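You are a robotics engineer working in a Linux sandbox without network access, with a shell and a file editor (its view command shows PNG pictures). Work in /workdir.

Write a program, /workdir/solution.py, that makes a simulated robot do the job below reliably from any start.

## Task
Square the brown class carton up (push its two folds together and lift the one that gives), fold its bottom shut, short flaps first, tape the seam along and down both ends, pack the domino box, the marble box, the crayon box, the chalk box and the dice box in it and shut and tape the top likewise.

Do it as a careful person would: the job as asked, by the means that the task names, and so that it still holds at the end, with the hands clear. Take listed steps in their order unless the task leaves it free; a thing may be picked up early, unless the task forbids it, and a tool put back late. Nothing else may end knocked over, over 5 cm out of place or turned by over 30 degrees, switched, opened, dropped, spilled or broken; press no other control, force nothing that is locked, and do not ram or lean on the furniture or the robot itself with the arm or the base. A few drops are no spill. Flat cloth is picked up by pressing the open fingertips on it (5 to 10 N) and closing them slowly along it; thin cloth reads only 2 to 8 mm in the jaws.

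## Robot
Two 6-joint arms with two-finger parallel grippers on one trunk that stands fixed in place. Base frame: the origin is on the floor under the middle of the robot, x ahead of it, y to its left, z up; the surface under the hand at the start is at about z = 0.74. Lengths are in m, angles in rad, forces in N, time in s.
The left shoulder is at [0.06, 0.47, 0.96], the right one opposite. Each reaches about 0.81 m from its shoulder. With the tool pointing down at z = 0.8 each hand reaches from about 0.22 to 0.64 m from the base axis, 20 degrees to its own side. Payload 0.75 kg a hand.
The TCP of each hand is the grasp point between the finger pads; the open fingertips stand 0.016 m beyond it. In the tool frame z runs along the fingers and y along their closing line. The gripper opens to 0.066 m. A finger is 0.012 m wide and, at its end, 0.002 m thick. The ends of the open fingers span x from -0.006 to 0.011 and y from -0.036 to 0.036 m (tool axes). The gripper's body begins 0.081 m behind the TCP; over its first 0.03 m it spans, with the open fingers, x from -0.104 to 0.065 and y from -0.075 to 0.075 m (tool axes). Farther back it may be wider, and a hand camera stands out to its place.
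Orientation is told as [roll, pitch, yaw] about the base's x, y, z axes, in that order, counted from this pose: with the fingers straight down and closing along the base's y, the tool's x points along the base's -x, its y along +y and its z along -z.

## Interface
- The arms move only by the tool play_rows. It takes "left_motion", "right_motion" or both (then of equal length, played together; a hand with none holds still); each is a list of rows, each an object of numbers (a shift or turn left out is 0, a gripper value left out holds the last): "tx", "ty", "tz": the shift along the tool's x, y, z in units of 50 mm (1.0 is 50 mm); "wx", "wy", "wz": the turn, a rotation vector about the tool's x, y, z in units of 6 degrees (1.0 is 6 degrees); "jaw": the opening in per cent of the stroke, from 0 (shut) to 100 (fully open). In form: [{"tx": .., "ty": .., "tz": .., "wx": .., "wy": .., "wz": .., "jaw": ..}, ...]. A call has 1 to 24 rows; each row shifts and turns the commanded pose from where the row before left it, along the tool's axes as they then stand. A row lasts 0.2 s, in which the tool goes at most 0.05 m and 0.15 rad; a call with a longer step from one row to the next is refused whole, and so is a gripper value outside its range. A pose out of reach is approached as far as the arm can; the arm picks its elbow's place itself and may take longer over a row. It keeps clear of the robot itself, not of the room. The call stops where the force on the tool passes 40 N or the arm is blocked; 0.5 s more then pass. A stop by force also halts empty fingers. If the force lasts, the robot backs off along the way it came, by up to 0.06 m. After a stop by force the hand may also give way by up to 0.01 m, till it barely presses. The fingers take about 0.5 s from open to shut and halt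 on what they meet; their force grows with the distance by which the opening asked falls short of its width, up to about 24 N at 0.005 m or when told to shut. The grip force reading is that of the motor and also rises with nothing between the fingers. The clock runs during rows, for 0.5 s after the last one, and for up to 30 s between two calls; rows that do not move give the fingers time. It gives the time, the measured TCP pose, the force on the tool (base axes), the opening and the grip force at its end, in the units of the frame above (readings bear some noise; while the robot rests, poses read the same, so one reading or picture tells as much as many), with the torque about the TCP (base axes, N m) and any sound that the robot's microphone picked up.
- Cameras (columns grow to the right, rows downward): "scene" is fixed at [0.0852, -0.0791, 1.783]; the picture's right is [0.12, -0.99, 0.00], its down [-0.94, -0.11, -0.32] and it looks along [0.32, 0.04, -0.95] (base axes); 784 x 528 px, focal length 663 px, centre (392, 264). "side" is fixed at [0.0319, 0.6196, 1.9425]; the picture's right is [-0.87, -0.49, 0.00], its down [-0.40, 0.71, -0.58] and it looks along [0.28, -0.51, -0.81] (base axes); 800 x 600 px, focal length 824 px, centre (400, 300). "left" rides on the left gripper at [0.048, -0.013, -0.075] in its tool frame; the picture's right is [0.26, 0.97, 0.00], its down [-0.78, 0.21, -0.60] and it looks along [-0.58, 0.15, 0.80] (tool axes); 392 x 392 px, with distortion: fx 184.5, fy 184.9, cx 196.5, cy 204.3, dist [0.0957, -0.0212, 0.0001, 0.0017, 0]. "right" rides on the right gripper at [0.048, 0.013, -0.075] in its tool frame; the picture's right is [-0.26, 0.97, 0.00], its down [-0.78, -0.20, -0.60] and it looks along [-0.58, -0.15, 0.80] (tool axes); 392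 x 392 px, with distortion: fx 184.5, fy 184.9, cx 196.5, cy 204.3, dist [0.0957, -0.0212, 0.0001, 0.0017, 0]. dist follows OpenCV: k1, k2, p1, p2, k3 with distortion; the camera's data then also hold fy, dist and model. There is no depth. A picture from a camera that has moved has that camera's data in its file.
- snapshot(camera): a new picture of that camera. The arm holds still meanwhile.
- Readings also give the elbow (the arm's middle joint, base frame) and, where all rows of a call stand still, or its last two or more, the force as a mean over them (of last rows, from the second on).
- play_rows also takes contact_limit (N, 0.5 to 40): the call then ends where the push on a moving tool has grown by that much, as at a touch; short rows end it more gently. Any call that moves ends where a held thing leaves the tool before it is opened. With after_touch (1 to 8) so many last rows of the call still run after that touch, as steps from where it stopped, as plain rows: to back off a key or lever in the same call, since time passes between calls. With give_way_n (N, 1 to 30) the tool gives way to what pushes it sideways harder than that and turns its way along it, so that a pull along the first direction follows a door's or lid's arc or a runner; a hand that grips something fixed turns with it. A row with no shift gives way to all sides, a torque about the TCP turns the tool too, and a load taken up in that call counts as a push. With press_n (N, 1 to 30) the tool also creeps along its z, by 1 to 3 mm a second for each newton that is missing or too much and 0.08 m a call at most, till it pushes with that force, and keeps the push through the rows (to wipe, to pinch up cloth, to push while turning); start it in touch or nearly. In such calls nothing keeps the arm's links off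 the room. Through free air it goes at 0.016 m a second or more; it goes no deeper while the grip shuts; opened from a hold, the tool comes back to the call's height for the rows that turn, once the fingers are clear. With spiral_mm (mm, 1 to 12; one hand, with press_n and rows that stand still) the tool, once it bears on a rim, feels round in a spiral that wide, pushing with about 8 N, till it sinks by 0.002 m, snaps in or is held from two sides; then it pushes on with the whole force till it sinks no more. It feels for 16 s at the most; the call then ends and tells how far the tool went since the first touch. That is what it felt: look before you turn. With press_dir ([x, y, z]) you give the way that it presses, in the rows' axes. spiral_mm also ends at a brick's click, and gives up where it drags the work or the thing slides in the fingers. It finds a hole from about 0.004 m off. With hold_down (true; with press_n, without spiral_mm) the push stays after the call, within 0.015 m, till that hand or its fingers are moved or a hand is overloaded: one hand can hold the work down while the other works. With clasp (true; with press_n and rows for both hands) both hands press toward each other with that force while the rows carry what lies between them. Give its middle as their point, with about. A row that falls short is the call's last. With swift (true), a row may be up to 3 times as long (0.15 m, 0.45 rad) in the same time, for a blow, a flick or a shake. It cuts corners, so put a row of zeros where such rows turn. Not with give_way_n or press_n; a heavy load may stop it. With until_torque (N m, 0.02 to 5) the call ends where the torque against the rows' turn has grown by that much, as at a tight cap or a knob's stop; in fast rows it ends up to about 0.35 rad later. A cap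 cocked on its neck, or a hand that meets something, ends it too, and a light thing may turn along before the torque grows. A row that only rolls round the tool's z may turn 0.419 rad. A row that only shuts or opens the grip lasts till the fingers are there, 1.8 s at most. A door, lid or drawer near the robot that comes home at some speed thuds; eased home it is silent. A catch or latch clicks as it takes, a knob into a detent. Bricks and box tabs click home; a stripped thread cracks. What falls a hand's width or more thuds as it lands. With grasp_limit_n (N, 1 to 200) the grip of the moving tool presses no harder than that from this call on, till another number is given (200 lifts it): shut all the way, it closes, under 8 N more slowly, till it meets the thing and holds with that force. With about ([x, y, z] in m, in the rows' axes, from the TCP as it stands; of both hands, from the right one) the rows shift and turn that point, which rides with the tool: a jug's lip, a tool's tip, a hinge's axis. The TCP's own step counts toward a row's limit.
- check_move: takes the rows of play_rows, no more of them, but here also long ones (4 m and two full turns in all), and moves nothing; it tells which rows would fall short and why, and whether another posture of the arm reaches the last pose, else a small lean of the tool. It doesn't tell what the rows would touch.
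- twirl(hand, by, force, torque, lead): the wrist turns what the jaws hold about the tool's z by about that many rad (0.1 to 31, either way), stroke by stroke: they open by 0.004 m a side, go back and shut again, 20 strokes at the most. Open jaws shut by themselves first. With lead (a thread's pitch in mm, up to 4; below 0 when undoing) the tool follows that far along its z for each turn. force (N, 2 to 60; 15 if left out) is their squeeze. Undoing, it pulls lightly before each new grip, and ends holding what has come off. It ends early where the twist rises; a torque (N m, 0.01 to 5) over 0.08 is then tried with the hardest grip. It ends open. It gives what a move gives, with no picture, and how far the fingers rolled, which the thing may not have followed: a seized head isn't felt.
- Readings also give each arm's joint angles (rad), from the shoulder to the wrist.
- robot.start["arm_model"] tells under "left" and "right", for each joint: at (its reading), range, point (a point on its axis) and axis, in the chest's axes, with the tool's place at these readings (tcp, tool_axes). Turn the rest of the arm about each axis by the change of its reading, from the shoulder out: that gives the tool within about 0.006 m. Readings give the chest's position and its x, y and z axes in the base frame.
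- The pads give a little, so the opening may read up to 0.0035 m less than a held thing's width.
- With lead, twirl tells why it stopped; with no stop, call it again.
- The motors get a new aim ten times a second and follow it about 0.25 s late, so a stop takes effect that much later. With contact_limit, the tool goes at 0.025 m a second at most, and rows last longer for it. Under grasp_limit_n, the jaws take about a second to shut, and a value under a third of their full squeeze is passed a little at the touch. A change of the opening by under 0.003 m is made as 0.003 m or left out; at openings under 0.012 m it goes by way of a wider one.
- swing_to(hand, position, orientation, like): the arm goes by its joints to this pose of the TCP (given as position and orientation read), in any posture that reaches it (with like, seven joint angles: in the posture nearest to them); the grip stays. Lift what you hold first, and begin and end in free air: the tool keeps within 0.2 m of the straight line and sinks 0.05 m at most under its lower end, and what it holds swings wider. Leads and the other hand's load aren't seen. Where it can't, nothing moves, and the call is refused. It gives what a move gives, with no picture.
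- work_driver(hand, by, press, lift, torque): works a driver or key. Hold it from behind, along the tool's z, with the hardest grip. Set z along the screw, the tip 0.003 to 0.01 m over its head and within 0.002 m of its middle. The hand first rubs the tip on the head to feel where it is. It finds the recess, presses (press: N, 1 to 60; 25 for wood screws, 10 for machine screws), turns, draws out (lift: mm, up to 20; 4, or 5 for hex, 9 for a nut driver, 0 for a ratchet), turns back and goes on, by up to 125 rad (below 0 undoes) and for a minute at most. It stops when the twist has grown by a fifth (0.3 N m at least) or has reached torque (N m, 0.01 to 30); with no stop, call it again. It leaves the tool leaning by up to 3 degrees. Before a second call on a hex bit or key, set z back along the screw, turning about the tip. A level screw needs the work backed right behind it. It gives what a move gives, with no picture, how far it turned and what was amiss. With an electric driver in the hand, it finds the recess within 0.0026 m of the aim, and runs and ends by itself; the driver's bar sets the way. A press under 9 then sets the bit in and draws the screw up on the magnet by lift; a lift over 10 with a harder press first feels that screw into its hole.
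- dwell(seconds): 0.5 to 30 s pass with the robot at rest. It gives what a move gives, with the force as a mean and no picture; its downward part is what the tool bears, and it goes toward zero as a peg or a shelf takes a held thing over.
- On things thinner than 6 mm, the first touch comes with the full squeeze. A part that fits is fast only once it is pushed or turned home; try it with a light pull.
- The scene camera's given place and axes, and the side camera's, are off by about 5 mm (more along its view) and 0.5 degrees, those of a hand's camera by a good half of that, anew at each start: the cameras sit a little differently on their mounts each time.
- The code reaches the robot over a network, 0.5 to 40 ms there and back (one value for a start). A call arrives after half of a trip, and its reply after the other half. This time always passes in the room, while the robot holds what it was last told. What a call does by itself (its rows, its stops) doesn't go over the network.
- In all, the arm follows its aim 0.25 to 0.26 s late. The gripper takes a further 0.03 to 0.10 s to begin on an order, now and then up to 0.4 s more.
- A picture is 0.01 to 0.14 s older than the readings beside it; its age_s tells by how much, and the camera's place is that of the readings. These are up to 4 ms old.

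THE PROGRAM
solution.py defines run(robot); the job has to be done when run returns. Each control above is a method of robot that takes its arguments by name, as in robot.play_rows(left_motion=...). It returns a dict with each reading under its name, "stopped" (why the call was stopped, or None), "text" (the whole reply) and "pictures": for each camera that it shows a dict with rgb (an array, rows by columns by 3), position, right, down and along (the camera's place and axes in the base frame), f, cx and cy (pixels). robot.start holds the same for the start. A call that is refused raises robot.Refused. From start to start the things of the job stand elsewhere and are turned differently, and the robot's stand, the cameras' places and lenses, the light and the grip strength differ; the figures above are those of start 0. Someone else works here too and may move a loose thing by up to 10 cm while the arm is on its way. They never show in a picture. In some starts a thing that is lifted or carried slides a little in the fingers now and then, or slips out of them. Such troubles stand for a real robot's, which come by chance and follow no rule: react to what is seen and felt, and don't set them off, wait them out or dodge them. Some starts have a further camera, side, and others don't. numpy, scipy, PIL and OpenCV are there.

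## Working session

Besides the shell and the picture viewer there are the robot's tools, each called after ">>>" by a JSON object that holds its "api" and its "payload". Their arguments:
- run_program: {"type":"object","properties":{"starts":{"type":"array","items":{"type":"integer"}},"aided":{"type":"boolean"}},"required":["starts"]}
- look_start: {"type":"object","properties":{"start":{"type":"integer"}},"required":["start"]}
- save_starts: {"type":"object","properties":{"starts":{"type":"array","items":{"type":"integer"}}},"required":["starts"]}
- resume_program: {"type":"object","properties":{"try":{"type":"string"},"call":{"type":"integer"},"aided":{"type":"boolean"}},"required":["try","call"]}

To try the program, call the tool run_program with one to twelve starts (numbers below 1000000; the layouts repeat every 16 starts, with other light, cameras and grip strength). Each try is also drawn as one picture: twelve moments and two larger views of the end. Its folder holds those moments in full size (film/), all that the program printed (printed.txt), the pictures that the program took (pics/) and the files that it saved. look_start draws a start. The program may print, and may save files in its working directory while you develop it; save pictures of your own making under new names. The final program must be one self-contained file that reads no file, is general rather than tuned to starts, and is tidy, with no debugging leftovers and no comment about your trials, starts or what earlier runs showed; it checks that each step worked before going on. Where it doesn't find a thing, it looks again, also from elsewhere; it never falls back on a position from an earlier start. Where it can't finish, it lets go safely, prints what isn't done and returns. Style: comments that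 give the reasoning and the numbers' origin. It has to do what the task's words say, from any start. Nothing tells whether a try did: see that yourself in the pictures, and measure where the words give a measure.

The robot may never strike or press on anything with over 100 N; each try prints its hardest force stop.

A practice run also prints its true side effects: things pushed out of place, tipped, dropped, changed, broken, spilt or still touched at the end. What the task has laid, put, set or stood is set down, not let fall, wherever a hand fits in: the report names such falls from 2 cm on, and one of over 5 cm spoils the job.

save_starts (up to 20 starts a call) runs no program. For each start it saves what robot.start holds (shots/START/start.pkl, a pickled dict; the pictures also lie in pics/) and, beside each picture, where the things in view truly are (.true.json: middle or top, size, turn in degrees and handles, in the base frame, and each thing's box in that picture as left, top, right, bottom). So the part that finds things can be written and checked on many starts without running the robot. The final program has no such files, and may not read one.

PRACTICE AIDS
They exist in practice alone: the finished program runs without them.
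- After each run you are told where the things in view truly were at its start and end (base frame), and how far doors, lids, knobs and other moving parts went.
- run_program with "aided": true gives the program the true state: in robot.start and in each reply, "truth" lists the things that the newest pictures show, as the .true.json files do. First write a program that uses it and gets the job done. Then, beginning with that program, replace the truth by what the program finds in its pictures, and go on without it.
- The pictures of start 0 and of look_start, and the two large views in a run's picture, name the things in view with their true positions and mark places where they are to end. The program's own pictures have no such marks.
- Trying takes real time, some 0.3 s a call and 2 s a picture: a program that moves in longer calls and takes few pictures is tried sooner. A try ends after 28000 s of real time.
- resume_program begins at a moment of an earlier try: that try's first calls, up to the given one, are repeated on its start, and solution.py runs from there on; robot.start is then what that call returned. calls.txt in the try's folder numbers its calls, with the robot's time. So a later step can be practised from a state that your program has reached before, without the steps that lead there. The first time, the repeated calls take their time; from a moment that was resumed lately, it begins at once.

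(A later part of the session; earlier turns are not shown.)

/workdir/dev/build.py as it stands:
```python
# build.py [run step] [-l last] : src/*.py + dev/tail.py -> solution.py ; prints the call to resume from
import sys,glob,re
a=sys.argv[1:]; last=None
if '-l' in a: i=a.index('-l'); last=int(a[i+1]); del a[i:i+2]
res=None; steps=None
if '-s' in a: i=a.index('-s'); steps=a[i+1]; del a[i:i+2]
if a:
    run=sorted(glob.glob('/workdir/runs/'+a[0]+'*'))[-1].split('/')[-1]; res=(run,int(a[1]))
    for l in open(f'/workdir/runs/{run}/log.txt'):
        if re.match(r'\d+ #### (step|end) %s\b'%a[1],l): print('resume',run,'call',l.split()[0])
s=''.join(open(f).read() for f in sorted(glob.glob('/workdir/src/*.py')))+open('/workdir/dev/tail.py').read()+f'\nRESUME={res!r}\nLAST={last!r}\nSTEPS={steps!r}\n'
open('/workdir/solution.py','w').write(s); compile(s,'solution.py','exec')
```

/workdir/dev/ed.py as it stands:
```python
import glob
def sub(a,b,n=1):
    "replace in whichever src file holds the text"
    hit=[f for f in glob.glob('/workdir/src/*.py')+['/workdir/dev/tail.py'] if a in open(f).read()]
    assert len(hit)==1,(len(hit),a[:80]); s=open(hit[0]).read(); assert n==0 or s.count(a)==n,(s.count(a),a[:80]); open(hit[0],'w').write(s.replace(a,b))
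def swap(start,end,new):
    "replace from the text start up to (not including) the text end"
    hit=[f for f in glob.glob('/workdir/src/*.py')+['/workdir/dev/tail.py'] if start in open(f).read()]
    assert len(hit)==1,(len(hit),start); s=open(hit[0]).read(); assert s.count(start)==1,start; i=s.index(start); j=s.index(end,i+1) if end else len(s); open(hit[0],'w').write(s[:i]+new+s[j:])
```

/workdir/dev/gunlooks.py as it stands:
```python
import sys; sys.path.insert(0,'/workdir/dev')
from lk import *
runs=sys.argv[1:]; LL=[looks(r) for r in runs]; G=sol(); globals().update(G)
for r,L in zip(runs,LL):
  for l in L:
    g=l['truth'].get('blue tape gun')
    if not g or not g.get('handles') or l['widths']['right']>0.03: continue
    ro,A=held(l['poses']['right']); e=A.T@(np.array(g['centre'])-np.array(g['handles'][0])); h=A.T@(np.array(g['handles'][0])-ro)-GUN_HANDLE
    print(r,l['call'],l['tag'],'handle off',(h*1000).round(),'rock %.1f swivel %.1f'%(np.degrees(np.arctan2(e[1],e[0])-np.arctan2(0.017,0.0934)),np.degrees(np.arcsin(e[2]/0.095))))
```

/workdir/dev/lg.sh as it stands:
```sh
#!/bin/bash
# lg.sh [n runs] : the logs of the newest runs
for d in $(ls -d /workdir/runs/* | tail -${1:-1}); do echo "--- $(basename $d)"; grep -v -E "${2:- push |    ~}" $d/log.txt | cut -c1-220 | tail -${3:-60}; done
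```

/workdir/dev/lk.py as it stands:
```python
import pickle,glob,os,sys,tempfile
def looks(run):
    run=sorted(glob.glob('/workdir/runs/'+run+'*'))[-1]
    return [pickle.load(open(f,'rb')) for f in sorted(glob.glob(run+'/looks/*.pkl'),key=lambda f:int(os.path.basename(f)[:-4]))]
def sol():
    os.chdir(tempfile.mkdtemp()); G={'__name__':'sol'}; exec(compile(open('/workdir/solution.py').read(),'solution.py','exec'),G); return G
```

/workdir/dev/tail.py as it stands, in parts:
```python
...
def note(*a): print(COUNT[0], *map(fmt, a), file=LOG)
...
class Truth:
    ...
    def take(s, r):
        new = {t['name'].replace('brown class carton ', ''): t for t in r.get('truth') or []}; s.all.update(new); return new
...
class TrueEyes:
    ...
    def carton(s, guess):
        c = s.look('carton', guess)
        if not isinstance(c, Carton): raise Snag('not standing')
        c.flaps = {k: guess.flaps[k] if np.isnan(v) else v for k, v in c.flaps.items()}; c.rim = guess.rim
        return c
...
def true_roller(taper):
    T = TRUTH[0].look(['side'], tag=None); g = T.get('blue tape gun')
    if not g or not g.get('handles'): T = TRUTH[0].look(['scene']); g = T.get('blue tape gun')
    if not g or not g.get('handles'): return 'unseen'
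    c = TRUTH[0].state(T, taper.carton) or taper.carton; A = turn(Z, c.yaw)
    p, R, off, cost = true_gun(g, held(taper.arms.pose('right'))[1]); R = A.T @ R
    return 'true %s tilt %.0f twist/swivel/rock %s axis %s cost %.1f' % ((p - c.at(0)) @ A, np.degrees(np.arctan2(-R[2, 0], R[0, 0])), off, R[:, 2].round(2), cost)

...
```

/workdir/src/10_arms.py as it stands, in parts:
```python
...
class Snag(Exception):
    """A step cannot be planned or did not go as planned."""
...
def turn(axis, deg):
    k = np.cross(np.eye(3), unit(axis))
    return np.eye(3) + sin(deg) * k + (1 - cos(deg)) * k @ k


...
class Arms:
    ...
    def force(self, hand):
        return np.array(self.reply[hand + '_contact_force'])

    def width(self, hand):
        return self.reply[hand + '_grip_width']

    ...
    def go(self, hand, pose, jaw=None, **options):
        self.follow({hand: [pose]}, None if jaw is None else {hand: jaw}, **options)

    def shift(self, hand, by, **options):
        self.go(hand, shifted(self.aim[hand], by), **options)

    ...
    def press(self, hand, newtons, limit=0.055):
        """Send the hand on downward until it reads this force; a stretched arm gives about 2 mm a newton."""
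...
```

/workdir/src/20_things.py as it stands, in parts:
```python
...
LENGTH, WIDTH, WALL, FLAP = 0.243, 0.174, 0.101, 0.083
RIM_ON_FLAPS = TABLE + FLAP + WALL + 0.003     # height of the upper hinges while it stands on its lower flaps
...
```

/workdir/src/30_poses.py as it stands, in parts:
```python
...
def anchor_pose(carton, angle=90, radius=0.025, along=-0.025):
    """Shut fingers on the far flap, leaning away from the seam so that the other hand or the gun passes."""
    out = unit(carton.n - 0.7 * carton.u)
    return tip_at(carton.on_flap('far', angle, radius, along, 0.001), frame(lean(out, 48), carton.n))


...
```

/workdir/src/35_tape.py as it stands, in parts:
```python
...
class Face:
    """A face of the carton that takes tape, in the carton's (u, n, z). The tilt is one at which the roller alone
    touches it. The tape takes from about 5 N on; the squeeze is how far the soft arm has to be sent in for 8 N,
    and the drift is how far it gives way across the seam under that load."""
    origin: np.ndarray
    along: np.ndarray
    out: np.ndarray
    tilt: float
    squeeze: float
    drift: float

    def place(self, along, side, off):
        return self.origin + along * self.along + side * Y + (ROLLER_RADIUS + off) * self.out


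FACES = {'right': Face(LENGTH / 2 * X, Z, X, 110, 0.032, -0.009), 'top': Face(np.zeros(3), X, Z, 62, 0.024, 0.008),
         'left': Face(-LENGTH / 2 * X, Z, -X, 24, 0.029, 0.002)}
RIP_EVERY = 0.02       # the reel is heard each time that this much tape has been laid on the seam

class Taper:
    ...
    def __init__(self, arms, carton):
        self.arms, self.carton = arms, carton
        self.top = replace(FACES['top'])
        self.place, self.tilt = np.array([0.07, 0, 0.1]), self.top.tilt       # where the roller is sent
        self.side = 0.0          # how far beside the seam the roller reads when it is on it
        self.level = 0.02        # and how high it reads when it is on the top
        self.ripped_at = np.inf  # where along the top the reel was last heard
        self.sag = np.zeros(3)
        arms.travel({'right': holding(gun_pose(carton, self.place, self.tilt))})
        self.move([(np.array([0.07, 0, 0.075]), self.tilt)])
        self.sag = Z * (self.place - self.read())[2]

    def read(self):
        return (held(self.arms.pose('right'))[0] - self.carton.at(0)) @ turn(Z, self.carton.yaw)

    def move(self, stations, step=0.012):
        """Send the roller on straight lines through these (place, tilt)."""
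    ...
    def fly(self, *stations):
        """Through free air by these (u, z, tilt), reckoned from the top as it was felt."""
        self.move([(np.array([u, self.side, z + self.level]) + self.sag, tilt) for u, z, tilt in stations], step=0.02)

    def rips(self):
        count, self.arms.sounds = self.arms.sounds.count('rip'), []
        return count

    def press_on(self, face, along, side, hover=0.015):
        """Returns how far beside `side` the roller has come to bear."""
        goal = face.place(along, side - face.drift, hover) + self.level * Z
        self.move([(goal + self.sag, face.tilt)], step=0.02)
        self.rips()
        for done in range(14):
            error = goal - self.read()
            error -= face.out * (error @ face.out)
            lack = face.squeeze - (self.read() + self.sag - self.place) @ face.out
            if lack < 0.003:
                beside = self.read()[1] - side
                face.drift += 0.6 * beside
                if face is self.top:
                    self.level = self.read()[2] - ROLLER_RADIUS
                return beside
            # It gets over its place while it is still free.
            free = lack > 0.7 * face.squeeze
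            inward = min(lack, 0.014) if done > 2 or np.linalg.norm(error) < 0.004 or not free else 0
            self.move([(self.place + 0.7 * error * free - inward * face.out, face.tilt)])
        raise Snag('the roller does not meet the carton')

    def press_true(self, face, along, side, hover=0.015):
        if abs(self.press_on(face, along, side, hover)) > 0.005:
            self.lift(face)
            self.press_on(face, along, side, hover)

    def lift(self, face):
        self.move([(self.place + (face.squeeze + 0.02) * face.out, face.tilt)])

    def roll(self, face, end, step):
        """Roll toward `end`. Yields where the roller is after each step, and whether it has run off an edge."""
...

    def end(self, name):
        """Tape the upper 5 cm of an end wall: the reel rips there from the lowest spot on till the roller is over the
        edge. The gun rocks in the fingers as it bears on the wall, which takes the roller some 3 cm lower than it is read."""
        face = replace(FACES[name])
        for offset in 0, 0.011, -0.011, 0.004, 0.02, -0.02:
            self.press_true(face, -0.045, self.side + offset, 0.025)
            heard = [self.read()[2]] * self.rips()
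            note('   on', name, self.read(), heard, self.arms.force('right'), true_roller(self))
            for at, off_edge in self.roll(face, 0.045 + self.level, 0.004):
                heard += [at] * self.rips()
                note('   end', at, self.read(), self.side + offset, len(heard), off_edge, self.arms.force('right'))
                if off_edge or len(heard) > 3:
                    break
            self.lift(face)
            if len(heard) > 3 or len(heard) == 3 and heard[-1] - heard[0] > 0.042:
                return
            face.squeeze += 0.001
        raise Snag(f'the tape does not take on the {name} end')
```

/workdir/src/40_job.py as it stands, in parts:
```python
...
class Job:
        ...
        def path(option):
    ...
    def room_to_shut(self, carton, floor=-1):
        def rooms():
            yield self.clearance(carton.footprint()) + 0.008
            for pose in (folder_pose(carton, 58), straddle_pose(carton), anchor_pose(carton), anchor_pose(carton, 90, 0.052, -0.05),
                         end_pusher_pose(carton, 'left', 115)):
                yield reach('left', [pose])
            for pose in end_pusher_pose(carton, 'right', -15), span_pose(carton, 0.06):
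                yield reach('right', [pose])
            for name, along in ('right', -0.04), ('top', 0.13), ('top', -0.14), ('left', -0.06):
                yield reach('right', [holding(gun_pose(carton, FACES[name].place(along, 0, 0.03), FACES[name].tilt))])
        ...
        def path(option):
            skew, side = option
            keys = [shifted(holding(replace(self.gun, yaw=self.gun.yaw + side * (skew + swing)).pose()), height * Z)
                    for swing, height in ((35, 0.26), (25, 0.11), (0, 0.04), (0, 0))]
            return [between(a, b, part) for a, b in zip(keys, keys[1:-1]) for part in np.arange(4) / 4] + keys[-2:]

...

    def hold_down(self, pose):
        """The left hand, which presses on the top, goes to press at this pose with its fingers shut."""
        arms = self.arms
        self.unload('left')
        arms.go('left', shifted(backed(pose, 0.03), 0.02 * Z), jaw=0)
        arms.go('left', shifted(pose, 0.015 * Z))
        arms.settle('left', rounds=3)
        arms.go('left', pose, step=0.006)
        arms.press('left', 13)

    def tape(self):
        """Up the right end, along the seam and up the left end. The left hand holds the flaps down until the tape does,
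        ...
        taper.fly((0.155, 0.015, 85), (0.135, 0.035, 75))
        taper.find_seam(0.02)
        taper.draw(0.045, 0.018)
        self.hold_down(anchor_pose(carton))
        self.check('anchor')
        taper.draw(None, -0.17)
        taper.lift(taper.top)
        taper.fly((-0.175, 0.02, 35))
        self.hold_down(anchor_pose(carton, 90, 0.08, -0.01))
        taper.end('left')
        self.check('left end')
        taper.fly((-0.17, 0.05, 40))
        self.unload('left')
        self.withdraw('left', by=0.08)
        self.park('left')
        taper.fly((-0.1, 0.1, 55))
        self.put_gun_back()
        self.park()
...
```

```bash
cd /workdir; grep -v -E "    ~|heard: rip" runs/087*/log.txt | head -36| cut -c1-170; grep -E "^4(4[5-9]|[56][0-9]|7[0-2]) " runs/087*/log.txt | cut -c1-170; python3 dev/gunlooks.py 087
```

```text
267 #### step 0 <lambda> t=434
281    dab 0.012 0 [ 0.02  -0.003  0.022] True
288    dab 0.060 -1 [ 0.068 -0.005  0.022] True
294   !! heard: snap, rip
295    dab 0.012 1 [0.021 0.01  0.022] True
302    dab 0.060 -2 [ 0.069 -0.015  0.021] False
308    dab 0.060 2 [0.067 0.017 0.021] True
313   !! heard: snap, rip
314    dab 0.012 3 [0.021 0.02  0.021] True
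320    dab 0.060 4 [0.067 0.035 0.02 ] False
328    top 0.056 [0.056 0.008 0.02 ] ['rip'] False [0.1 1.3 7. ]
329    top 0.065 [0.065 0.007 0.021] ['rip'] False [-1.3 -0.5  4.3]
330    top 0.074 [0.074 0.006 0.021] [] False [-1.9  0.   4.3]
331    top 0.082 [0.082 0.006 0.02 ] ['rip'] False [-0.8  0.4  4.1]
332    top 0.092 [0.092 0.006 0.02 ] [] False [-2.5  0.   5.5]
333    top 0.100 [0.1   0.007 0.02 ] ['rip'] False [-1.8  0.   6. ]
334    top 0.108 [0.108 0.006 0.02 ] [] False [-2.3 -1.1  5.1]
335    top 0.123 [0.123 0.002 0.017] [] False [ 0.6 -1.  -1.5]
336    top 0.133 [ 0.133 -0.004  0.008] [] True [-0.4 -3.1 -2.8]
338   !! heard: snap
348    on right [ 0.121  0.011 -0.04 ] [] [10.4 -2.7 -1.6] true [ 0.135  0.006 -0.063] tilt 102 twist/swivel/rock [ 2. -1.  6.] axis [-0.02 -1.    0.03] cost 0.2
349    end -0.040 [ 0.12   0.009 -0.04 ] 0.009 0 False [ 6.1 -2.  -5.6]
350    end -0.034 [ 0.12   0.01  -0.034] 0.009 0 False [ 2.8 -2.3 -5.6]
351    end -0.027 [ 0.12   0.01  -0.027] 0.009 1 False [ 2.4 -1.9 -5.8]
352    end -0.022 [ 0.12   0.01  -0.022] 0.009 1 False [ 3.  -2.3 -6. ]
353    end -0.017 [ 0.12   0.01  -0.017] 0.009 1 False [ 1.5 -2.9 -6.1]
354    end -0.009 [ 0.12   0.011 -0.009] 0.009 2 False [ 0.1 -3.1 -6.6]
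355    end -0.004 [ 0.12   0.01  -0.004] 0.009 2 False [-1.3 -2.6 -7. ]
356    end 0.005 [0.12  0.012 0.005] 0.009 2 False [-2.5 -2.8 -5.8]
357    end 0.009 [0.12  0.011 0.009] 0.009 3 False [-1.8 -3.5 -7. ]
358    end 0.012 [0.12  0.011 0.012] 0.009 3 False [-2.6 -3.8 -6.5]
359    end 0.017 [0.12  0.011 0.017] 0.009 3 False [-2.5 -3.1 -6.8]
360    end 0.024 [0.119 0.012 0.024] 0.009 3 False [-1.4 -2.6 -5.2]
361    end 0.030 [0.112 0.014 0.03 ] 0.009 4 True [-1.8 -2.1 -4.4]
363 == right end t=532 C(0.417,-0.164 y-34.1 c90 L90 R90 N90 F90) rim 0.926 l miss [ -3  -2 -16] F [-1 -1 13] w 0.0655 r miss [-6  3 19] F [ 8  2 -1] w 0.0220
365   !! heard: snap
445     ~ r t=606.9 at [ 0.238 -0.058  1.128] miss [4 5 1] rot [0 0 1] bias [0 0 0] F [ 0 -2 -5] w 0.0217 q [ 1.4 -0.1  1.7 -0.8  1.1  0.5]
445    top -0.149 [-0.149 -0.018  0.011] [] True [-0.4 -1.5 -4.9]
446     ~ r t=608.2 at [ 0.238 -0.058  1.169] miss [3 6 3] rot [0 0 1] bias [0 0 0] F [-1 -3 -6] w 0.0217 q [ 1.4 -0.1  1.5 -0.7  1.2  0.4]
447     ~ r t=610.4 at [0.148 0.001 1.105] miss [4 6 4] rot [ 0 -1  0] bias [0 0 0] F [ 1 -4 -4] w 0.0217 q [ 1.8  0.3  1.5 -1.1  1.4  0.6]
448     ~ l t=611.9 at [ 0.431 -0.088  0.949] miss [-1 -4 26] rot [-2  0  0] bias [0 0 0] F [ 2 -1 -1] w 0.0000 q [ 0.8  0.8  0.9  0.7  0.8 -1.8]
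449     ~ l t=613.0 at [ 0.431 -0.092  0.963] miss [ 0  0 12] rot [-1  0  0] bias [ 0 -3 21] F [ 0 -1 -1] w 0.0000 q [ 0.8  0.8  0.9  0.7  0.8 -1.8]
450     ~ l t=614.1 at [ 0.409 -0.123  0.987] miss [ 2  2 -9] rot [0 1 0] bias [ 0 -3 21] F [-2  4  0] w 0.0000 q [ 0.9  0.8  0.8  0.6  0.9 -1.6]
451     ~ l t=615.0 at [ 0.412 -0.144  0.963] miss [ 0  1 -9] rot [0 1 0] bias [ 0 -3 21] F [-3  4 -1] w 0.0000 q [ 0.9  1.   0.6  0.6  0.9 -1.6]
452     ~ l t=615.9 at [ 0.412 -0.143  0.957] miss [ 0  1 -4] rot [0 1 0] bias [-1 -2 14] F [-2  2  0] w 0.0000 q [ 0.9  1.   0.6  0.6  0.9 -1.6]
453     ~ l t=616.6 at [ 0.411 -0.143  0.955] miss [ 1  1 -1] rot [0 0 0] bias [-1 -2 11] F [0 1 0] w 0.0000 q [ 0.9  1.   0.6  0.6  0.9 -1.6]
454     ~ l t=617.7 at [ 0.41  -0.144  0.942] miss [ 1  2 -4] rot [1 0 0] bias [-1 -2 11] F [ 2 -3  6] w 0.0000 q [ 0.9  1.   0.6  0.6  0.9 -1.7]
455     ~ l t=618.8 at [ 0.411 -0.146  0.942] miss [ 1  3 -3] rot [2 0 0] bias [-1 -2 -1] F [ 1 -2 12] w 0.0000 q [ 0.9  0.9  0.7  0.6  0.9 -1.7]
456     ~ l t=619.5 at [ 0.411 -0.146  0.942] miss [ 1  4 -3] rot [2 0 0] bias [-1 -2 -4] F [ 1  0 11] w 0.0000 q [ 0.9  0.9  0.7  0.6  0.8 -1.7]
457     ~ l t=620.2 at [ 0.411 -0.146  0.942] miss [ 1  4 -3] rot [2 0 0] bias [-1 -2 -6] F [-1  0 10] w 0.0000 q [ 0.9  0.9  0.7  0.6  0.8 -1.7]
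458     ~ l t=621.0 at [ 0.411 -0.147  0.942] miss [ 1  4 -3] rot [3 1 0] bias [ -1  -2 -12] F [ 1  0 14] w 0.0000 q [ 0.9  0.9  0.7  0.6  0.8 -1.7]
459     ~ r t=622.7 at [0.143 0.005 1.014] miss [0 5 1] rot [-1 -1  1] bias [0 0 0] F [ 0  0 -3] w 0.0217 q [ 1.8  0.4  1.6 -1.3  1.4  0.8]
460     ~ r t=623.4 at [0.143 0.006 1.009] miss [2 7 2] rot [-1 -1  1] bias [0 0 0] F [ 1 -2 -2] w 0.0217 q [ 1.8  0.4  1.6 -1.3  1.4  0.8]
461     ~ r t=624.1 at [0.146 0.008 1.007] miss [1 9 3] rot [-1  0  1] bias [0 0 0] F [ 1 -3 -5] w 0.0217 q [ 1.8  0.4  1.6 -1.3  1.4  0.8]
462     ~ r t=625.1 at [0.159 0.005 0.999] miss [ 1  5 12] rot [0 0 1] bias [0 0 0] F [-1  4 -5] w 0.0217 q [ 1.8  0.4  1.6 -1.3  1.4  0.8]
463     ~ r t=626.0 at [ 0.169 -0.002  1.002] miss [ 2  4 13] rot [0 0 1] bias [0 0 0] F [-2  5 -5] w 0.0217 q [ 1.7  0.4  1.7 -1.3  1.4  0.8]
464     ~ r t=626.9 at [ 0.176 -0.008  1.005] miss [ 7  2 12] rot [ 0 -1  1] bias [0 0 0] F [-2  4 -5] w 0.0223 q [ 1.7  0.4  1.7 -1.3  1.4  0.8]
465     ~ r t=627.8 at [ 0.179 -0.013  1.009] miss [15 -1 10] rot [-2 -1  0] bias [0 0 0] F [-4  6 -5] w 0.0223 q [ 1.7  0.3  1.8 -1.3  1.3  0.8]
466     ~ r t=628.5 at [ 0.184 -0.017  1.01 ] miss [20 -4  9] rot [-3 -1 -1] bias [0 0 0] F [-4  7 -6] w 0.0235 q [ 1.7  0.3  1.8 -1.4  1.3  0.8]
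467     ~ r t=629.3 at [ 0.19 -0.02  1.01] miss [18 -4  9] rot [-3 -2  0] bias [0 0 0] F [-4  6 -5] w 0.0244 q [ 1.7  0.3  1.8 -1.4  1.3  0.9]
468     ~ r t=630.0 at [ 0.195 -0.022  1.01 ] miss [19 -5  9] rot [-3 -2  0] bias [0 0 0] F [-5  5 -4] w 0.0252 q [ 1.7  0.3  1.8 -1.4  1.3  0.9]
469     ~ r t=630.7 at [ 0.199 -0.025  1.011] miss [19 -4  8] rot [-3 -2  0] bias [0 0 0] F [-5  6 -4] w 0.0258 q [ 1.7  0.3  1.8 -1.4  1.3  0.9]
470     ~ r t=631.4 at [ 0.201 -0.027  1.01 ] miss [20 -5  8] rot [-3 -2 -1] bias [0 0 0] F [-6  7 -6] w 0.0261 q [ 1.7  0.3  1.8 -1.4  1.3  0.9]
471     ~ r t=632.1 at [ 0.201 -0.028  1.01 ] miss [22 -6  9] rot [-3 -2 -1] bias [0 0 0] F [-7  7 -5] w 0.0261 q [ 1.7  0.3  1.9 -1.4  1.3  0.9]
472    on left [-0.097 -0.006 -0.038] [] [-6.9  6.6 -5.1] true [-0.14  -0.024 -0.091] tilt 43 twist/swivel/rock [ 15. -10. -15.] axis [-0.26 -0.96 -0.14] cost 1.3
087 363 right end handle off [17. -4.  5.] rock 3.2 swivel -3.5
087 428 anchor handle off [10. -7.  4.] rock 2.4 swivel -2.5
087 551 failed handle off [ 7. -3. -1.] rock -18.6 swivel 19.0
```

```bash
cd /workdir; python3 - <<'E'
import sys; sys.path.insert(0,'/workdir/dev')
from ed import *
swap("    touches it. The tape takes","    origin: np",'''    touches it. The tape takes from about 5 N on, and the squeeze is how far the soft arm has to be sent in for that.
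    Under that load the arm gives way across the seam by the drift, and the gun rocks so that the roller sinks."""
''')
sub("    drift: float\n","    drift: float\n    sink: float = 0.0\n")
swap("FACES = {","RIP_EVERY",'''FACES = {'right': Face(LENGTH / 2 * X, Z, X, 110, 0.021, -0.007, 0.018), 'top': Face(np.zeros(3), X, Z, 62, 0.024, 0.008),
         'left': Face(-LENGTH / 2 * X, Z, -X, 18, 0.015, 0.002, 0.03)}
''')
sub("""        self.top = replace(FACES['top'])
""","""        self.top, self.handle = replace(FACES['top']), arms.width('right')
""")
sub("""    def press_on(self""","""    def pried(self):
        \"\"\"From 7 N or so on, the gun levers the fingers apart, and would next turn in them.\"\"\"
        return self.arms.width('right') > self.handle + 0.0016

    def press_on(self""")
sub("            if lack < 0.003:\n                beside","            if lack < 0.003 or self.pried():\n                beside")
swap("    def end(self, name):",None,'''    def bite(self, face, side):
        """Press on a wall, 3 cm under its edge, harder and harder till the tape is heard to take."""
        self.press_true(face, face.sink - 0.03, side, 0.025)
        for _ in range(7):
            taken = self.rips()
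            note('   bite', side, face.squeeze, self.read(), taken, self.arms.force('right') @ turn(Z, self.carton.yaw), self.arms.width('right') * 10)
            if self.pried():
                return taken
            face.squeeze += 0.003
            self.move([(self.place - 0.003 * face.out, face.tilt)])
            if taken:
                return True
        return False

    def end(self, name):
        """Tape the upper 5 cm of an end wall. From the lowest spot up, the reel rips twice and again at the edge."""
        side, lowest = self.side, -0.052
        offsets = [0.012, -0.012, 0.022, -0.022, 0]
        for _ in range(7):
            face = replace(FACES[name])
            if name == 'left' and self.carton.rim == RIM_ON_FLAPS:
                face.tilt = 8         # which strains the grip less; at the low carton the deck is in the way of that
            if self.bite(face, side):
                note('   on', name, true_roller(self))
                for _ in self.roll(face, lowest + face.sink + self.level, 0.007):
                    self.rips()
                note('   low', self.read(), true_roller(self))
                count = 0
                for at, off_edge in self.roll(face, 0.03 + face.sink + self.level, 0.004):
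                    count += self.rips()
                    note('   end', at, self.read(), count, off_edge, self.arms.force('right') @ turn(Z, self.carton.yaw), self.arms.width('right') * 10)
                    if off_edge or count == 3:
                        break
                if count >= 3:
                    self.lift(face)
                    return
                lowest = -0.06
            elif offsets:
                side = self.side + offsets.pop(0)
            self.lift(face)
        raise Snag(f'the tape does not take on the {name} end')
''')
sub("for name, along in ('right', -0.04), ('top', 0.13), ('top', -0.14), ('left', -0.06):","for name, along in ('right', -0.035), ('top', 0.13), ('top', -0.14), ('left', -0.025):")
E
python3 dev/build.py 078 8 -s "j.tape();look_ends(j)"
```

```text
resume 078_start12 call 267
```

>>> {"api": "resume_program", "payload": {"try": "078_start12", "call": 267, "aided": true}}

```text
start 12: the program ran to its end; ended at 726 s after 325 calls; force stops 0; side effects: class carton back bottom is still touched; class gun is still touched; picture: runs/088_start12/film.png
truly, at the start (base frame, m): domino box middle [0.512, 0.089, 0.767], turned 15.0 degrees; brown class carton inside top [0.352, -0.153, 0.828], turned -101.0 degrees; marble box middle [0.389, 0.036, 0.768], turned 8.0 degrees; crayon box middle [0.355, 0.203, 0.763], turned 10.0 degrees; chalk box middle [0.492, 0.187, 0.762], turned 17.0 degrees; dice box middle [0.375, 0.119, 0.765], turned 14.0 degrees; brown class carton left wall middle [0.402, -0.128, 0.749], turned to 2.0 degrees (shut 90.0, open 0.0); brown class carton left bottom flap middle [0.314, -0.11, 0.749], turned to 0.0 degrees (shut 90.0, open 0.0); brown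 class carton front bottom flap middle [0.304, -0.144, 0.742], turned to 0.0 degrees (shut 90.0, open 0.0); brown class carton left top flap middle [0.491, -0.145, 0.749], turned to 0.0 degrees (shut 90.0, open 0.0); brown class carton back wall middle [0.363, -0.329, 0.752], turned to 178.0 degrees (shut 90.0, open 0.0); brown class carton front top flap middle [0.488, -0.18, 0.742], turned to 0.0 degrees (shut 90.0, open 0.0); brown class carton back bottom flap middle [0.27, -0.31, 0.752], turned to 0.0 degrees (shut 90.0, open 0.0); brown class carton back top flap middle [0.455, -0.347, 0.752], turned to 0.0 degrees (shut 90.0, open 0.0); brown class carton right wall middle [0.356, -0.363, 0.745], turned to 2.0 degrees (shut 90.0, open 0.0); brown class carton right bottom flap middle [0.267, -0.346, 0.745], turned to -0.0 degrees (shut 90.0, open 0.0)
truly, at the end (base frame, m): brown class carton middle [0.382, -0.252, 0.876], turned -30.0 degrees; domino box middle [0.512, 0.089, 0.767], turned 15.0 degrees; brown class carton inside top [0.426, -0.177, 0.921], turned -30.0 degrees; marble box middle [0.389, 0.036, 0.768], turned 7.0 degrees; crayon box middle [0.355, 0.203, 0.763], turned 10.0 degrees; chalk box middle [0.492, 0.187, 0.762], turned 17.0 degrees; dice box middle [0.375, 0.119, 0.765], turned 14.0 degrees; brown class carton back bottom flap middle [0.448, -0.139, 0.926], turned to 90.3 degrees (shut 90.0, open 0.0); brown class carton left bottom flap middle [0.358, -0.137, 0.923], turned to 90.0 degrees (shut 90.0, open 0.0); brown class carton front bottom flap middle [0.404, -0.215, 0.927], turned to 89.5 degrees (shut 90.0, open 0.0); brown class carton back wall middle [0.47, -0.102, 0.876], turned to 89.8 degrees (shut 90.0, open 0.0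); blue tape gun middle [0.127, -0.019, 0.995], turned -46.0 degrees; brown class carton right bottom flap middle [0.494, -0.217, 0.923], turned to 90.0 degrees (shut 90.0, open 0.0); brown class carton left wall middle [0.321, -0.115, 0.876], turned to 90.2 degrees (shut 90.0, open 0.0); brown class carton right wall middle [0.531, -0.238, 0.876], turned to 90.2 degrees (shut 90.0, open 0.0); brown class carton back top flap middle [0.467, -0.107, 0.782], turned to 7.5 degrees (shut 90.0, open 0.0)
truly, parts that move: brown class carton left wall turns from 90 (shut) to 0 (open) degrees: 2 at the start, 2 to 90.3 on the way, 90.2 at the end; brown class carton left bottom flap turns from 90 (shut) to 0 (open) degrees: 0 at the start, 0 to 90 on the way, 90 at the end; brown class carton front bottom flap turns from 90 (shut) to 0 (open) degrees: 0 at the start, 0 to 90.3 on the way, 89.5 at the end; brown class carton left top flap turns from 90 (shut) to 0 (open) degrees: 0 at the start, -0.7 to 0 on the way, -0.5 at the end; brown class carton back wall turns from 90 (shut) to 0 (open) degrees: 178 at the start, 89.7 to 178 on the way, 89.8 at the end; brown class carton front top flap turns from 90 (shut) to 0 (open) degrees: 0 at the start, -2.1 to 1.7 on the way, 1.7 at the end; brown class carton back bottom flap turns from 90 (shut) to 0 (open) degrees: 0 at the start, 0 to 90.3 on the way, 90.3 at the end; brown class carton back top flap turns from 90 (shut) to 0 (open) degrees: 0 at the start, 0 to 7.5 on the way, 7.5 at the end
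failed 0 Snag('the tape does not take on the left end')
```

```bash
cd /workdir; dev/lg.sh 1 "    ~|heard: rip|  top " 90 | cut -c1-150
```

```text
--- 088_start12
358   !! heard: snap, rip
358    end 0.033 [ 0.113 -0.01   0.033] 1 True [-2.153 -2.006 -4.1  ] 0.226
363   !! heard: snap
367    bite -0.013 0.021 [ 0.124 -0.011 -0.008] 0 [ 9.048  3.888 -1.   ] 0.223
368    bite -0.013 0.024 [ 0.124 -0.012 -0.008] 1 [ 9.25   4.857 -2.5  ] 0.223
370    on right true [ 0.136 -0.003 -0.033] tilt 104 twist/swivel/rock [-3.  4.  6.] axis [ 0.03 -1.   -0.07] cost 0.9
375    low [ 0.122 -0.015 -0.038] true [ 0.136 -0.006 -0.062] tilt 103 twist/swivel/rock [-1.  4.  6.] axis [ 0.01 -1.   -0.05] cost 0.4
376    end -0.038 [ 0.122 -0.015 -0.038] 0 False [ 5.353  0.037 -5.9  ] 0.226
377    end -0.033 [ 0.122 -0.015 -0.033] 0 False [ 5.031  1.26  -6.1  ] 0.226
378    end -0.026 [ 0.122 -0.015 -0.026] 0 False [ 3.415  0.442 -6.1  ] 0.226
379    end -0.022 [ 0.122 -0.014 -0.022] 0 False [ 4.269 -0.314 -7.3  ] 0.226
380    end -0.017 [ 0.122 -0.014 -0.017] 0 False [ 3.248  0.333 -6.   ] 0.226
381    end -0.013 [ 0.122 -0.014 -0.013] 1 False [ 2.904 -0.968 -6.6  ] 0.226
382    end -0.008 [ 0.122 -0.014 -0.008] 1 False [ 2.737 -1.078 -7.2  ] 0.226
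383    end 0.000 [ 0.122 -0.014  0.   ] 1 False [ 2.379 -0.714 -6.8  ] 0.226
384    end 0.008 [ 0.122 -0.013  0.008] 1 False [ 1.498 -3.203 -6.4  ] 0.226
385    end 0.014 [ 0.122 -0.012  0.014] 1 False [ 0.01  -2.025 -7.9  ] 0.226
386    end 0.019 [ 0.122 -0.013  0.019] 1 False [-0.166 -3.216 -7.1  ] 0.226
387    end 0.023 [ 0.121 -0.012  0.023] 1 False [-0.443 -3.158 -6.7  ] 0.226
388    end 0.030 [ 0.118 -0.011  0.03 ] 2 False [ 0.162 -3.718 -3.7  ] 0.226
389    end 0.034 [ 0.114 -0.01   0.034] 2 True [-2.349 -2.254 -5.6  ] 0.226
393   !! heard: snap
398    bite -0.013 0.021 [ 0.124 -0.011 -0.008] 0 [ 9.054  4.609 -3.7  ] 0.223
399    bite -0.013 0.024 [ 0.124 -0.012 -0.009] 1 [ 9.131  3.943 -2.3  ] 0.223
401    on right true [ 0.136 -0.003 -0.033] tilt 104 twist/swivel/rock [-3.  4.  6.] axis [ 0.03 -1.   -0.07] cost 0.6
406    low [ 0.123 -0.015 -0.037] true [ 0.136 -0.006 -0.062] tilt 103 twist/swivel/rock [-2.  4.  6.] axis [ 0.01 -1.   -0.05] cost 0.4
407    end -0.037 [ 0.122 -0.015 -0.037] 0 False [ 4.944  0.845 -5.3  ] 0.226
408    end -0.033 [ 0.122 -0.015 -0.033] 0 False [ 4.465 -0.066 -6.2  ] 0.226
409    end -0.027 [ 0.122 -0.014 -0.027] 0 False [ 4.362  0.822 -5.3  ] 0.226
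410    end -0.021 [ 0.122 -0.013 -0.021] 0 False [ 3.634  0.107 -6.1  ] 0.226
411    end -0.017 [ 0.122 -0.013 -0.017] 0 False [ 3.132 -0.221 -6.   ] 0.226
412    end -0.010 [ 0.122 -0.012 -0.01 ] 0 False [ 2.486 -1.242 -5.9  ] 0.226
413    end -0.007 [ 0.122 -0.013 -0.007] 1 False [ 2.08  -0.073 -7.1  ] 0.226
414    end -0.003 [ 0.122 -0.013 -0.003] 1 False [ 2.073 -0.795 -6.1  ] 0.226
415    end 0.004 [ 0.121 -0.013  0.004] 1 False [ 2.151 -1.461 -5.7  ] 0.226
416    end 0.012 [ 0.122 -0.012  0.012] 1 False [ 0.336 -2.887 -6.4  ] 0.226
417    end 0.018 [ 0.122 -0.012  0.018] 1 False [ 0.226 -2.72  -6.   ] 0.226
418    end 0.023 [ 0.121 -0.012  0.023] 2 False [-0.633 -2.685 -5.8  ] 0.226
419    end 0.029 [ 0.119 -0.011  0.029] 2 False [-0.163 -2.855 -4.9  ] 0.226
420    end 0.034 [ 0.114 -0.01   0.034] 3 True [-1.502 -3.731 -4.8  ] 0.226
422 == right end t=573 C(0.417,-0.164 y-33.8 c90 L90 R90 N90 F90) rim 0.926 l miss [ -3  -2 -17] F [ 0  0 13] w 0.0655 r miss [0 5 3] F [-2  0 -5] w 0
424   !! heard: snap
430    dab 0.012 0 [ 0.022 -0.012  0.026] True
437    dab 0.060 -1 [ 0.068 -0.02   0.027] True
442   !! heard: snap, rip
442    dab 0.012 1 [ 0.016 -0.014  0.027] True
449    dab 0.060 -2 [ 0.07  -0.024  0.027] True
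455   !! heard: snap, rip
455    dab 0.012 2 [0.019 0.004 0.027] True
462    dab 0.060 -3 [ 0.071 -0.036  0.027] False
463   !! heard: snap
468    dab 0.060 3 [0.069 0.012 0.026] False
491 == anchor t=640 C(0.414,-0.169 y-33.8 c90 L90 R90 N90 F90) rim 0.927 l miss [-5  6 -1] F [ 1  2 14] w 0.0000 r miss [ 1  4 -8] F [0 1 2] w 0.0217
525    bite -0.011 0.015 [-0.133 -0.011  0.014] 1 [-8.     1.816 -5.9  ] 0.223
527    on left true [-0.136 -0.009 -0.018] tilt 17 twist/swivel/rock [ 3. -1. -8.] axis [-0.   -1.   -0.07] cost 0.4
533    low [-0.131 -0.01  -0.011] true [-0.136 -0.011 -0.046] tilt 19 twist/swivel/rock [ 4. -2. -8.] axis [-0.03 -0.99 -0.1 ] cost 0.5
534    end -0.011 [-0.131 -0.01  -0.011] 0 False [-5.048  0.044 -3.2  ] 0.223
535    end -0.011 [-0.131 -0.01  -0.011] 0 False [-5.769  0.05  -4.   ] 0.223
536    end -0.011 [-0.131 -0.01  -0.011] 0 False [-3.928  1.254 -5.4  ] 0.226
537    end -0.011 [-0.131 -0.01  -0.011] 0 False [-6.01   0.967 -6.4  ] 0.226
538    end -0.007 [-0.131 -0.01  -0.007] 0 False [-4.842  1.373 -6.6  ] 0.226
539    end -0.003 [-0.13  -0.011 -0.003] 0 False [-4.542  0.733 -7.3  ] 0.226
540    end 0.001 [-0.13  -0.011  0.001] 0 False [-4.118  1.727 -6.1  ] 0.229
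541    end 0.006 [-0.13  -0.01   0.006] 0 False [-3.899  1.393 -7.   ] 0.229
542    end 0.010 [-0.129 -0.01   0.01 ] 0 False [-3.599  0.752 -6.   ] 0.229
543    end 0.014 [-0.128 -0.01   0.014] 0 False [-3.654  0.836 -6.6  ] 0.229
544    end 0.018 [-0.128 -0.009  0.018] 0 False [-3.325  0.334 -6.7  ] 0.229
545    end 0.022 [-0.128 -0.01   0.022] 0 False [-3.847  0.949 -6.1  ] 0.229
546    end 0.026 [-0.128 -0.009  0.026] 0 False [-3.103  0.36  -5.8  ] 0.229
547    end 0.029 [-0.128 -0.009  0.029] 0 False [-4.069  0.923 -7.   ] 0.229
548    end 0.033 [-0.128 -0.009  0.033] 0 False [-4.539  1.093 -6.8  ] 0.229
549    end 0.046 [-0.118 -0.012  0.046] 0 True [-1.658  0.708 -5.2  ] 0.229
557    bite -0.011 0.015 [-0.128 -0.011  0.01 ] 0 [-8.435  2.846 -5.   ] 0.226
558    bite -0.011 0.018 [-0.127 -0.01   0.011] 0 [-7.974  1.594 -5.   ] 0.229
559    bite -0.011 0.021 [-0.126 -0.009  0.01 ] 0 [-7.501  1.784 -5.5  ] 0.229
560    bite -0.011 0.024 [-0.123 -0.009  0.01 ] 0 [-8.666  1.739 -4.6  ] 0.229
561    bite -0.011 0.027 [-0.12  -0.009  0.01 ] 0 [-8.586  1.433 -4.8  ] 0.229
562    bite -0.011 0.030 [-0.117 -0.01   0.01 ] 0 [-8.177  0.625 -4.9  ] 0.229
563    bite -0.011 0.033 [-0.114 -0.01   0.01 ] 0 [-8.86   1.852 -5.4  ] 0.232
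573    bite 0.001 0.015 [-0.11   0.003  0.012] 0 [-8.357  2.18  -4.4  ] 0.232
574    bite 0.001 0.018 [-0.11   0.003  0.012] 0 [-9.217  2.215 -4.9  ] 0.235
575    bite 0.001 0.021 [-0.109  0.004  0.012] 0 [-8.418  1.543 -4.3  ] 0.235
576    bite 0.001 0.024 [-0.106  0.005  0.011] 0 [-8.805  1.768 -5.5  ] 0.241
579   !! heard: snap
580    bite -0.023 0.015 [-0.155 -0.029  0.014] 0 [-3.677  1.419 -4.9  ] 0.241
584    bite 0.011 0.015 [-0.156  0.007  0.012] 0 [-3.687  3.443 -5.8  ] 0.241
586    bite -0.033 0.015 [-0.156 -0.036  0.016] 0 [-2.669  2.436 -5.9  ] 0.241
590    bite -0.011 0.015 [-0.155 -0.014  0.013] 0 [-3.465  3.469 -6.   ] 0.241
591 FAILED Snag('the tape does not take on the left end') end:770 < tape:1215 < <lambda>:1 < run:1377
592 == failed t=726 C(0.426,-0.177 y-30.4 c90 L90 R90 N90 F90) rim 0.927 l miss [-4  2 -3] F [1 0 9] w 0.0000 r miss [-1  7  3] F [ 1 -4 -4] w 0.0241
```

```bash
cd /workdir; python3 - <<'E'
import sys; sys.path.insert(0,'/workdir/dev')
from ed import *
sub("'right': Face(LENGTH / 2 * X, Z, X, 110, 0.021,","'right': Face(LENGTH / 2 * X, Z, X, 110, 0.024,")
sub("""        self.move([(goal + self.sag, face.tilt)], step=0.02)
        self.rips()
""","""        self.move([(goal + self.sag, face.tilt)], step=0.02)
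        self.rips()
        self.handle = self.arms.width('right')
""")
swap("    def bite(self",None,'''    def push(self, face, by):
        for _ in range(round(by / 0.003)):
            if not self.pried():
                face.squeeze += 0.003
                self.move([(self.place - 0.003 * face.out, face.tilt)])

    def bite(self, face, side):
        """Press on a wall, 3 cm under its edge, harder and harder till the tape is heard to take."""
        self.press_true(face, face.sink - 0.03, side, 0.025)
        for _ in range(3):
            note('   bite', side, face.squeeze, self.read(), self.arms.sounds, self.arms.force('right') @ turn(Z, self.carton.yaw), self.arms.width('right') * 10)
            if self.rips():
                return True
            self.push(face, 0.003)
        return self.rips() > 0

    def end(self, name):
        """Tape the upper 5 cm of an end wall. From the lowest spot up, the reel rips twice and again at the edge."""
        # Held level for the left end, the gun twists under its own weight, which takes the roller to the near side.
        side = first = self.side + (0.01 if name == 'left' else 0)
        offsets, more = [0.013, -0.013, 0.024, -0.024, 0], 0.009 if name == 'right' else 0.006
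        for attempt in range(7):
            face = replace(FACES[name])
            if name == 'left' and self.carton.rim == RIM_ON_FLAPS:
                face.tilt = 10         # which strains the grip less; at the low carton the deck is in the way of that
            if self.bite(face, side):
                note('   on', name, true_roller(self))
                self.push(face, more)       # for the push varies as the arm moves
                for _ in self.roll(face, face.sink + self.level - 0.052 - 0.003 * min(attempt, 3), 0.007):
                    note('   down', self.read(), self.rips())
                note('   low', self.read(), true_roller(self))
                count = 0
                for at, off_edge in self.roll(face, face.sink + self.level + 0.03, 0.004):
                    count += self.rips()
                    note('   end', at, self.read(), count, off_edge, self.arms.force('right') @ turn(Z, self.carton.yaw), self.arms.width('right') * 10)
                    if off_edge or count == 3:
                        break
                if count >= 3:
                    self.lift(face)
                    return
                more, side = min(more + 0.003, 0.012), side + 0.004 * (1, -2, 3)[attempt % 3]
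            elif offsets:
                side = first + offsets.pop(0)
            # Drawn away so far that the tape is cut, the reel will be heard again at the same spot.
            self.lift(face)
            self.fly((0.16 * face.out[0], 0.05, (face.tilt + self.top.tilt) / 2))
        raise Snag(f'the tape does not take on the {name} end')
''')
sub("    def hold_down(self, pose):","    def hold_down(self, pose, newtons=13):")
sub("""        arms.go('left', pose, step=0.006)
        arms.press('left', 13)

    def tape""","""        arms.go('left', pose, step=0.006)
        arms.press('left', newtons)

    def tape""")
sub("""        self.hold_down(anchor_pose(carton, 90, 0.08, -0.01))
""","""        self.hold_down(anchor_pose(carton, 90, 0.085, -0.01), 20)
        self.arms.shift('left', -0.007 * carton.u, step=0.006)       # braced against the roller's push
""")
E
python3 dev/build.py 078 8 -s "j.tape();look_ends(j)"
```

```text
resume 078_start12 call 267
```

>>> {"api": "resume_program", "payload": {"try": "078_start12", "call": 267, "aided": true}}

```text
start 12: the program ran to its end; ended at 717 s after 291 calls; force stops 0; side effects: class carton back bottom is still touched; class gun is still touched; picture: runs/089_start12/film.png
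truly, at the start (base frame, m): domino box middle [0.512, 0.089, 0.767], turned 15.0 degrees; brown class carton inside top [0.352, -0.153, 0.828], turned -101.0 degrees; marble box middle [0.389, 0.036, 0.768], turned 8.0 degrees; crayon box middle [0.355, 0.203, 0.763], turned 10.0 degrees; chalk box middle [0.492, 0.187, 0.762], turned 17.0 degrees; dice box middle [0.375, 0.119, 0.765], turned 14.0 degrees; brown class carton left wall middle [0.402, -0.128, 0.749], turned to 2.0 degrees (shut 90.0, open 0.0); brown class carton left bottom flap middle [0.314, -0.11, 0.749], turned to 0.0 degrees (shut 90.0, open 0.0); brown class carton front bottom flap middle [0.304, -0.144, 0.742], turned to 0.0 degrees (shut 90.0, open 0.0); brown class carton left top flap middle [0.491, -0.145, 0.749], turned to 0.0 degrees (shut 90.0, open 0.0); brown class carton back wall middle [0.363, -0.329, 0.752], turned to 178.0 degrees (shut 90.0, open 0.0); brown class carton front top flap middle [0.488, -0.18, 0.742], turned to 0.0 degrees (shut 90.0, open 0.0); brown class carton back bottom flap middle [0.27, -0.31, 0.752], turned to 0.0 degrees (shut 90.0, open 0.0); brown class carton back top flap middle [0.455, -0.347, 0.752], turned to 0.0 degrees (shut 90.0, open 0.0); brown class carton right wall middle [0.356, -0.363, 0.745], turned to 2.0 degrees (shut 90.0, open 0.0); brown class carton right bottom flap middle [0.267, -0.346, 0.745], turned to -0.0 degrees (shut 90.0, open 0.0)
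truly, at the end (base frame, m): brown class carton middle [0.367, -0.238, 0.876], turned -34.0 degrees; domino box middle [0.512, 0.089, 0.767], turned 15.0 degrees; brown class carton inside top [0.416, -0.166, 0.92], turned -34.0 degrees; marble box middle [0.389, 0.036, 0.768], turned 7.0 degrees; crayon box middle [0.355, 0.203, 0.763], turned 10.0 degrees; chalk box middle [0.492, 0.187, 0.762], turned 17.0 degrees; dice box middle [0.375, 0.119, 0.765], turned 14.0 degrees; brown class carton back bottom flap middle [0.44, -0.129, 0.926], turned to 90.3 degrees (shut 90.0, open 0.0); brown class carton front bottom flap middle [0.392, -0.202, 0.927], turned to 89.7 degrees (shut 90.0, open 0.0); brown class carton left bottom flap middle [0.351, -0.121, 0.923], turned to 90.0 degrees (shut 90.0, open 0.0); brown class carton back wall middle [0.464, -0.094, 0.875], turned to 89.7 degrees (shut 90.0, open 0.0); brown class carton right bottom flap middle [0.481, -0.21, 0.923], turned to 90.0 degrees (shut 90.0, open 0.0); blue tape gun middle [0.179, -0.056, 1.087], turned -52.0 degrees; brown class carton left wall middle [0.315, -0.097, 0.876], turned to 90.3 degrees (shut 90.0, open 0.0); brown class carton right wall middle [0.516, -0.234, 0.876], turned to 90.3 degrees (shut 90.0, open 0.0); brown class carton left top flap middle [0.314, -0.097, 0.786], turned to -0.5 degrees (shut 90.0, open 0.0)
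truly, parts that move: brown class carton left wall turns from 90 (shut) to 0 (open) degrees: 2 at the start, 2 to 90.3 on the way, 90.3 at the end; brown class carton left bottom flap turns from 90 (shut) to 0 (open) degrees: 0 at the start, 0 to 90 on the way, 90 at the end; brown class carton front bottom flap turns from 90 (shut) to 0 (open) degrees: 0 at the start, 0 to 90.3 on the way, 89.7 at the end; brown class carton left top flap turns from 90 (shut) to 0 (open) degrees: 0 at the start, -0.7 to 0 on the way, -0.5 at the end; brown class carton back wall turns from 90 (shut) to 0 (open) degrees: 178 at the start, 89.7 to 178 on the way, 89.7 at the end; brown class carton front top flap turns from 90 (shut) to 0 (open) degrees: 0 at the start, -2.1 to 1.6 on the way, 1.6 at the end; brown class carton back bottom flap turns from 90 (shut) to 0 (open) degrees: 0 at the start, 0 to 90.3 on the way, 90.3 at the end; brown class carton back top flap turns from 90 (shut) to 0 (open) degrees: 0 at the start, 0 to 10.3 on the way, 10.3 at the end
failed 0 Snag('the tape does not take on the left end')
```

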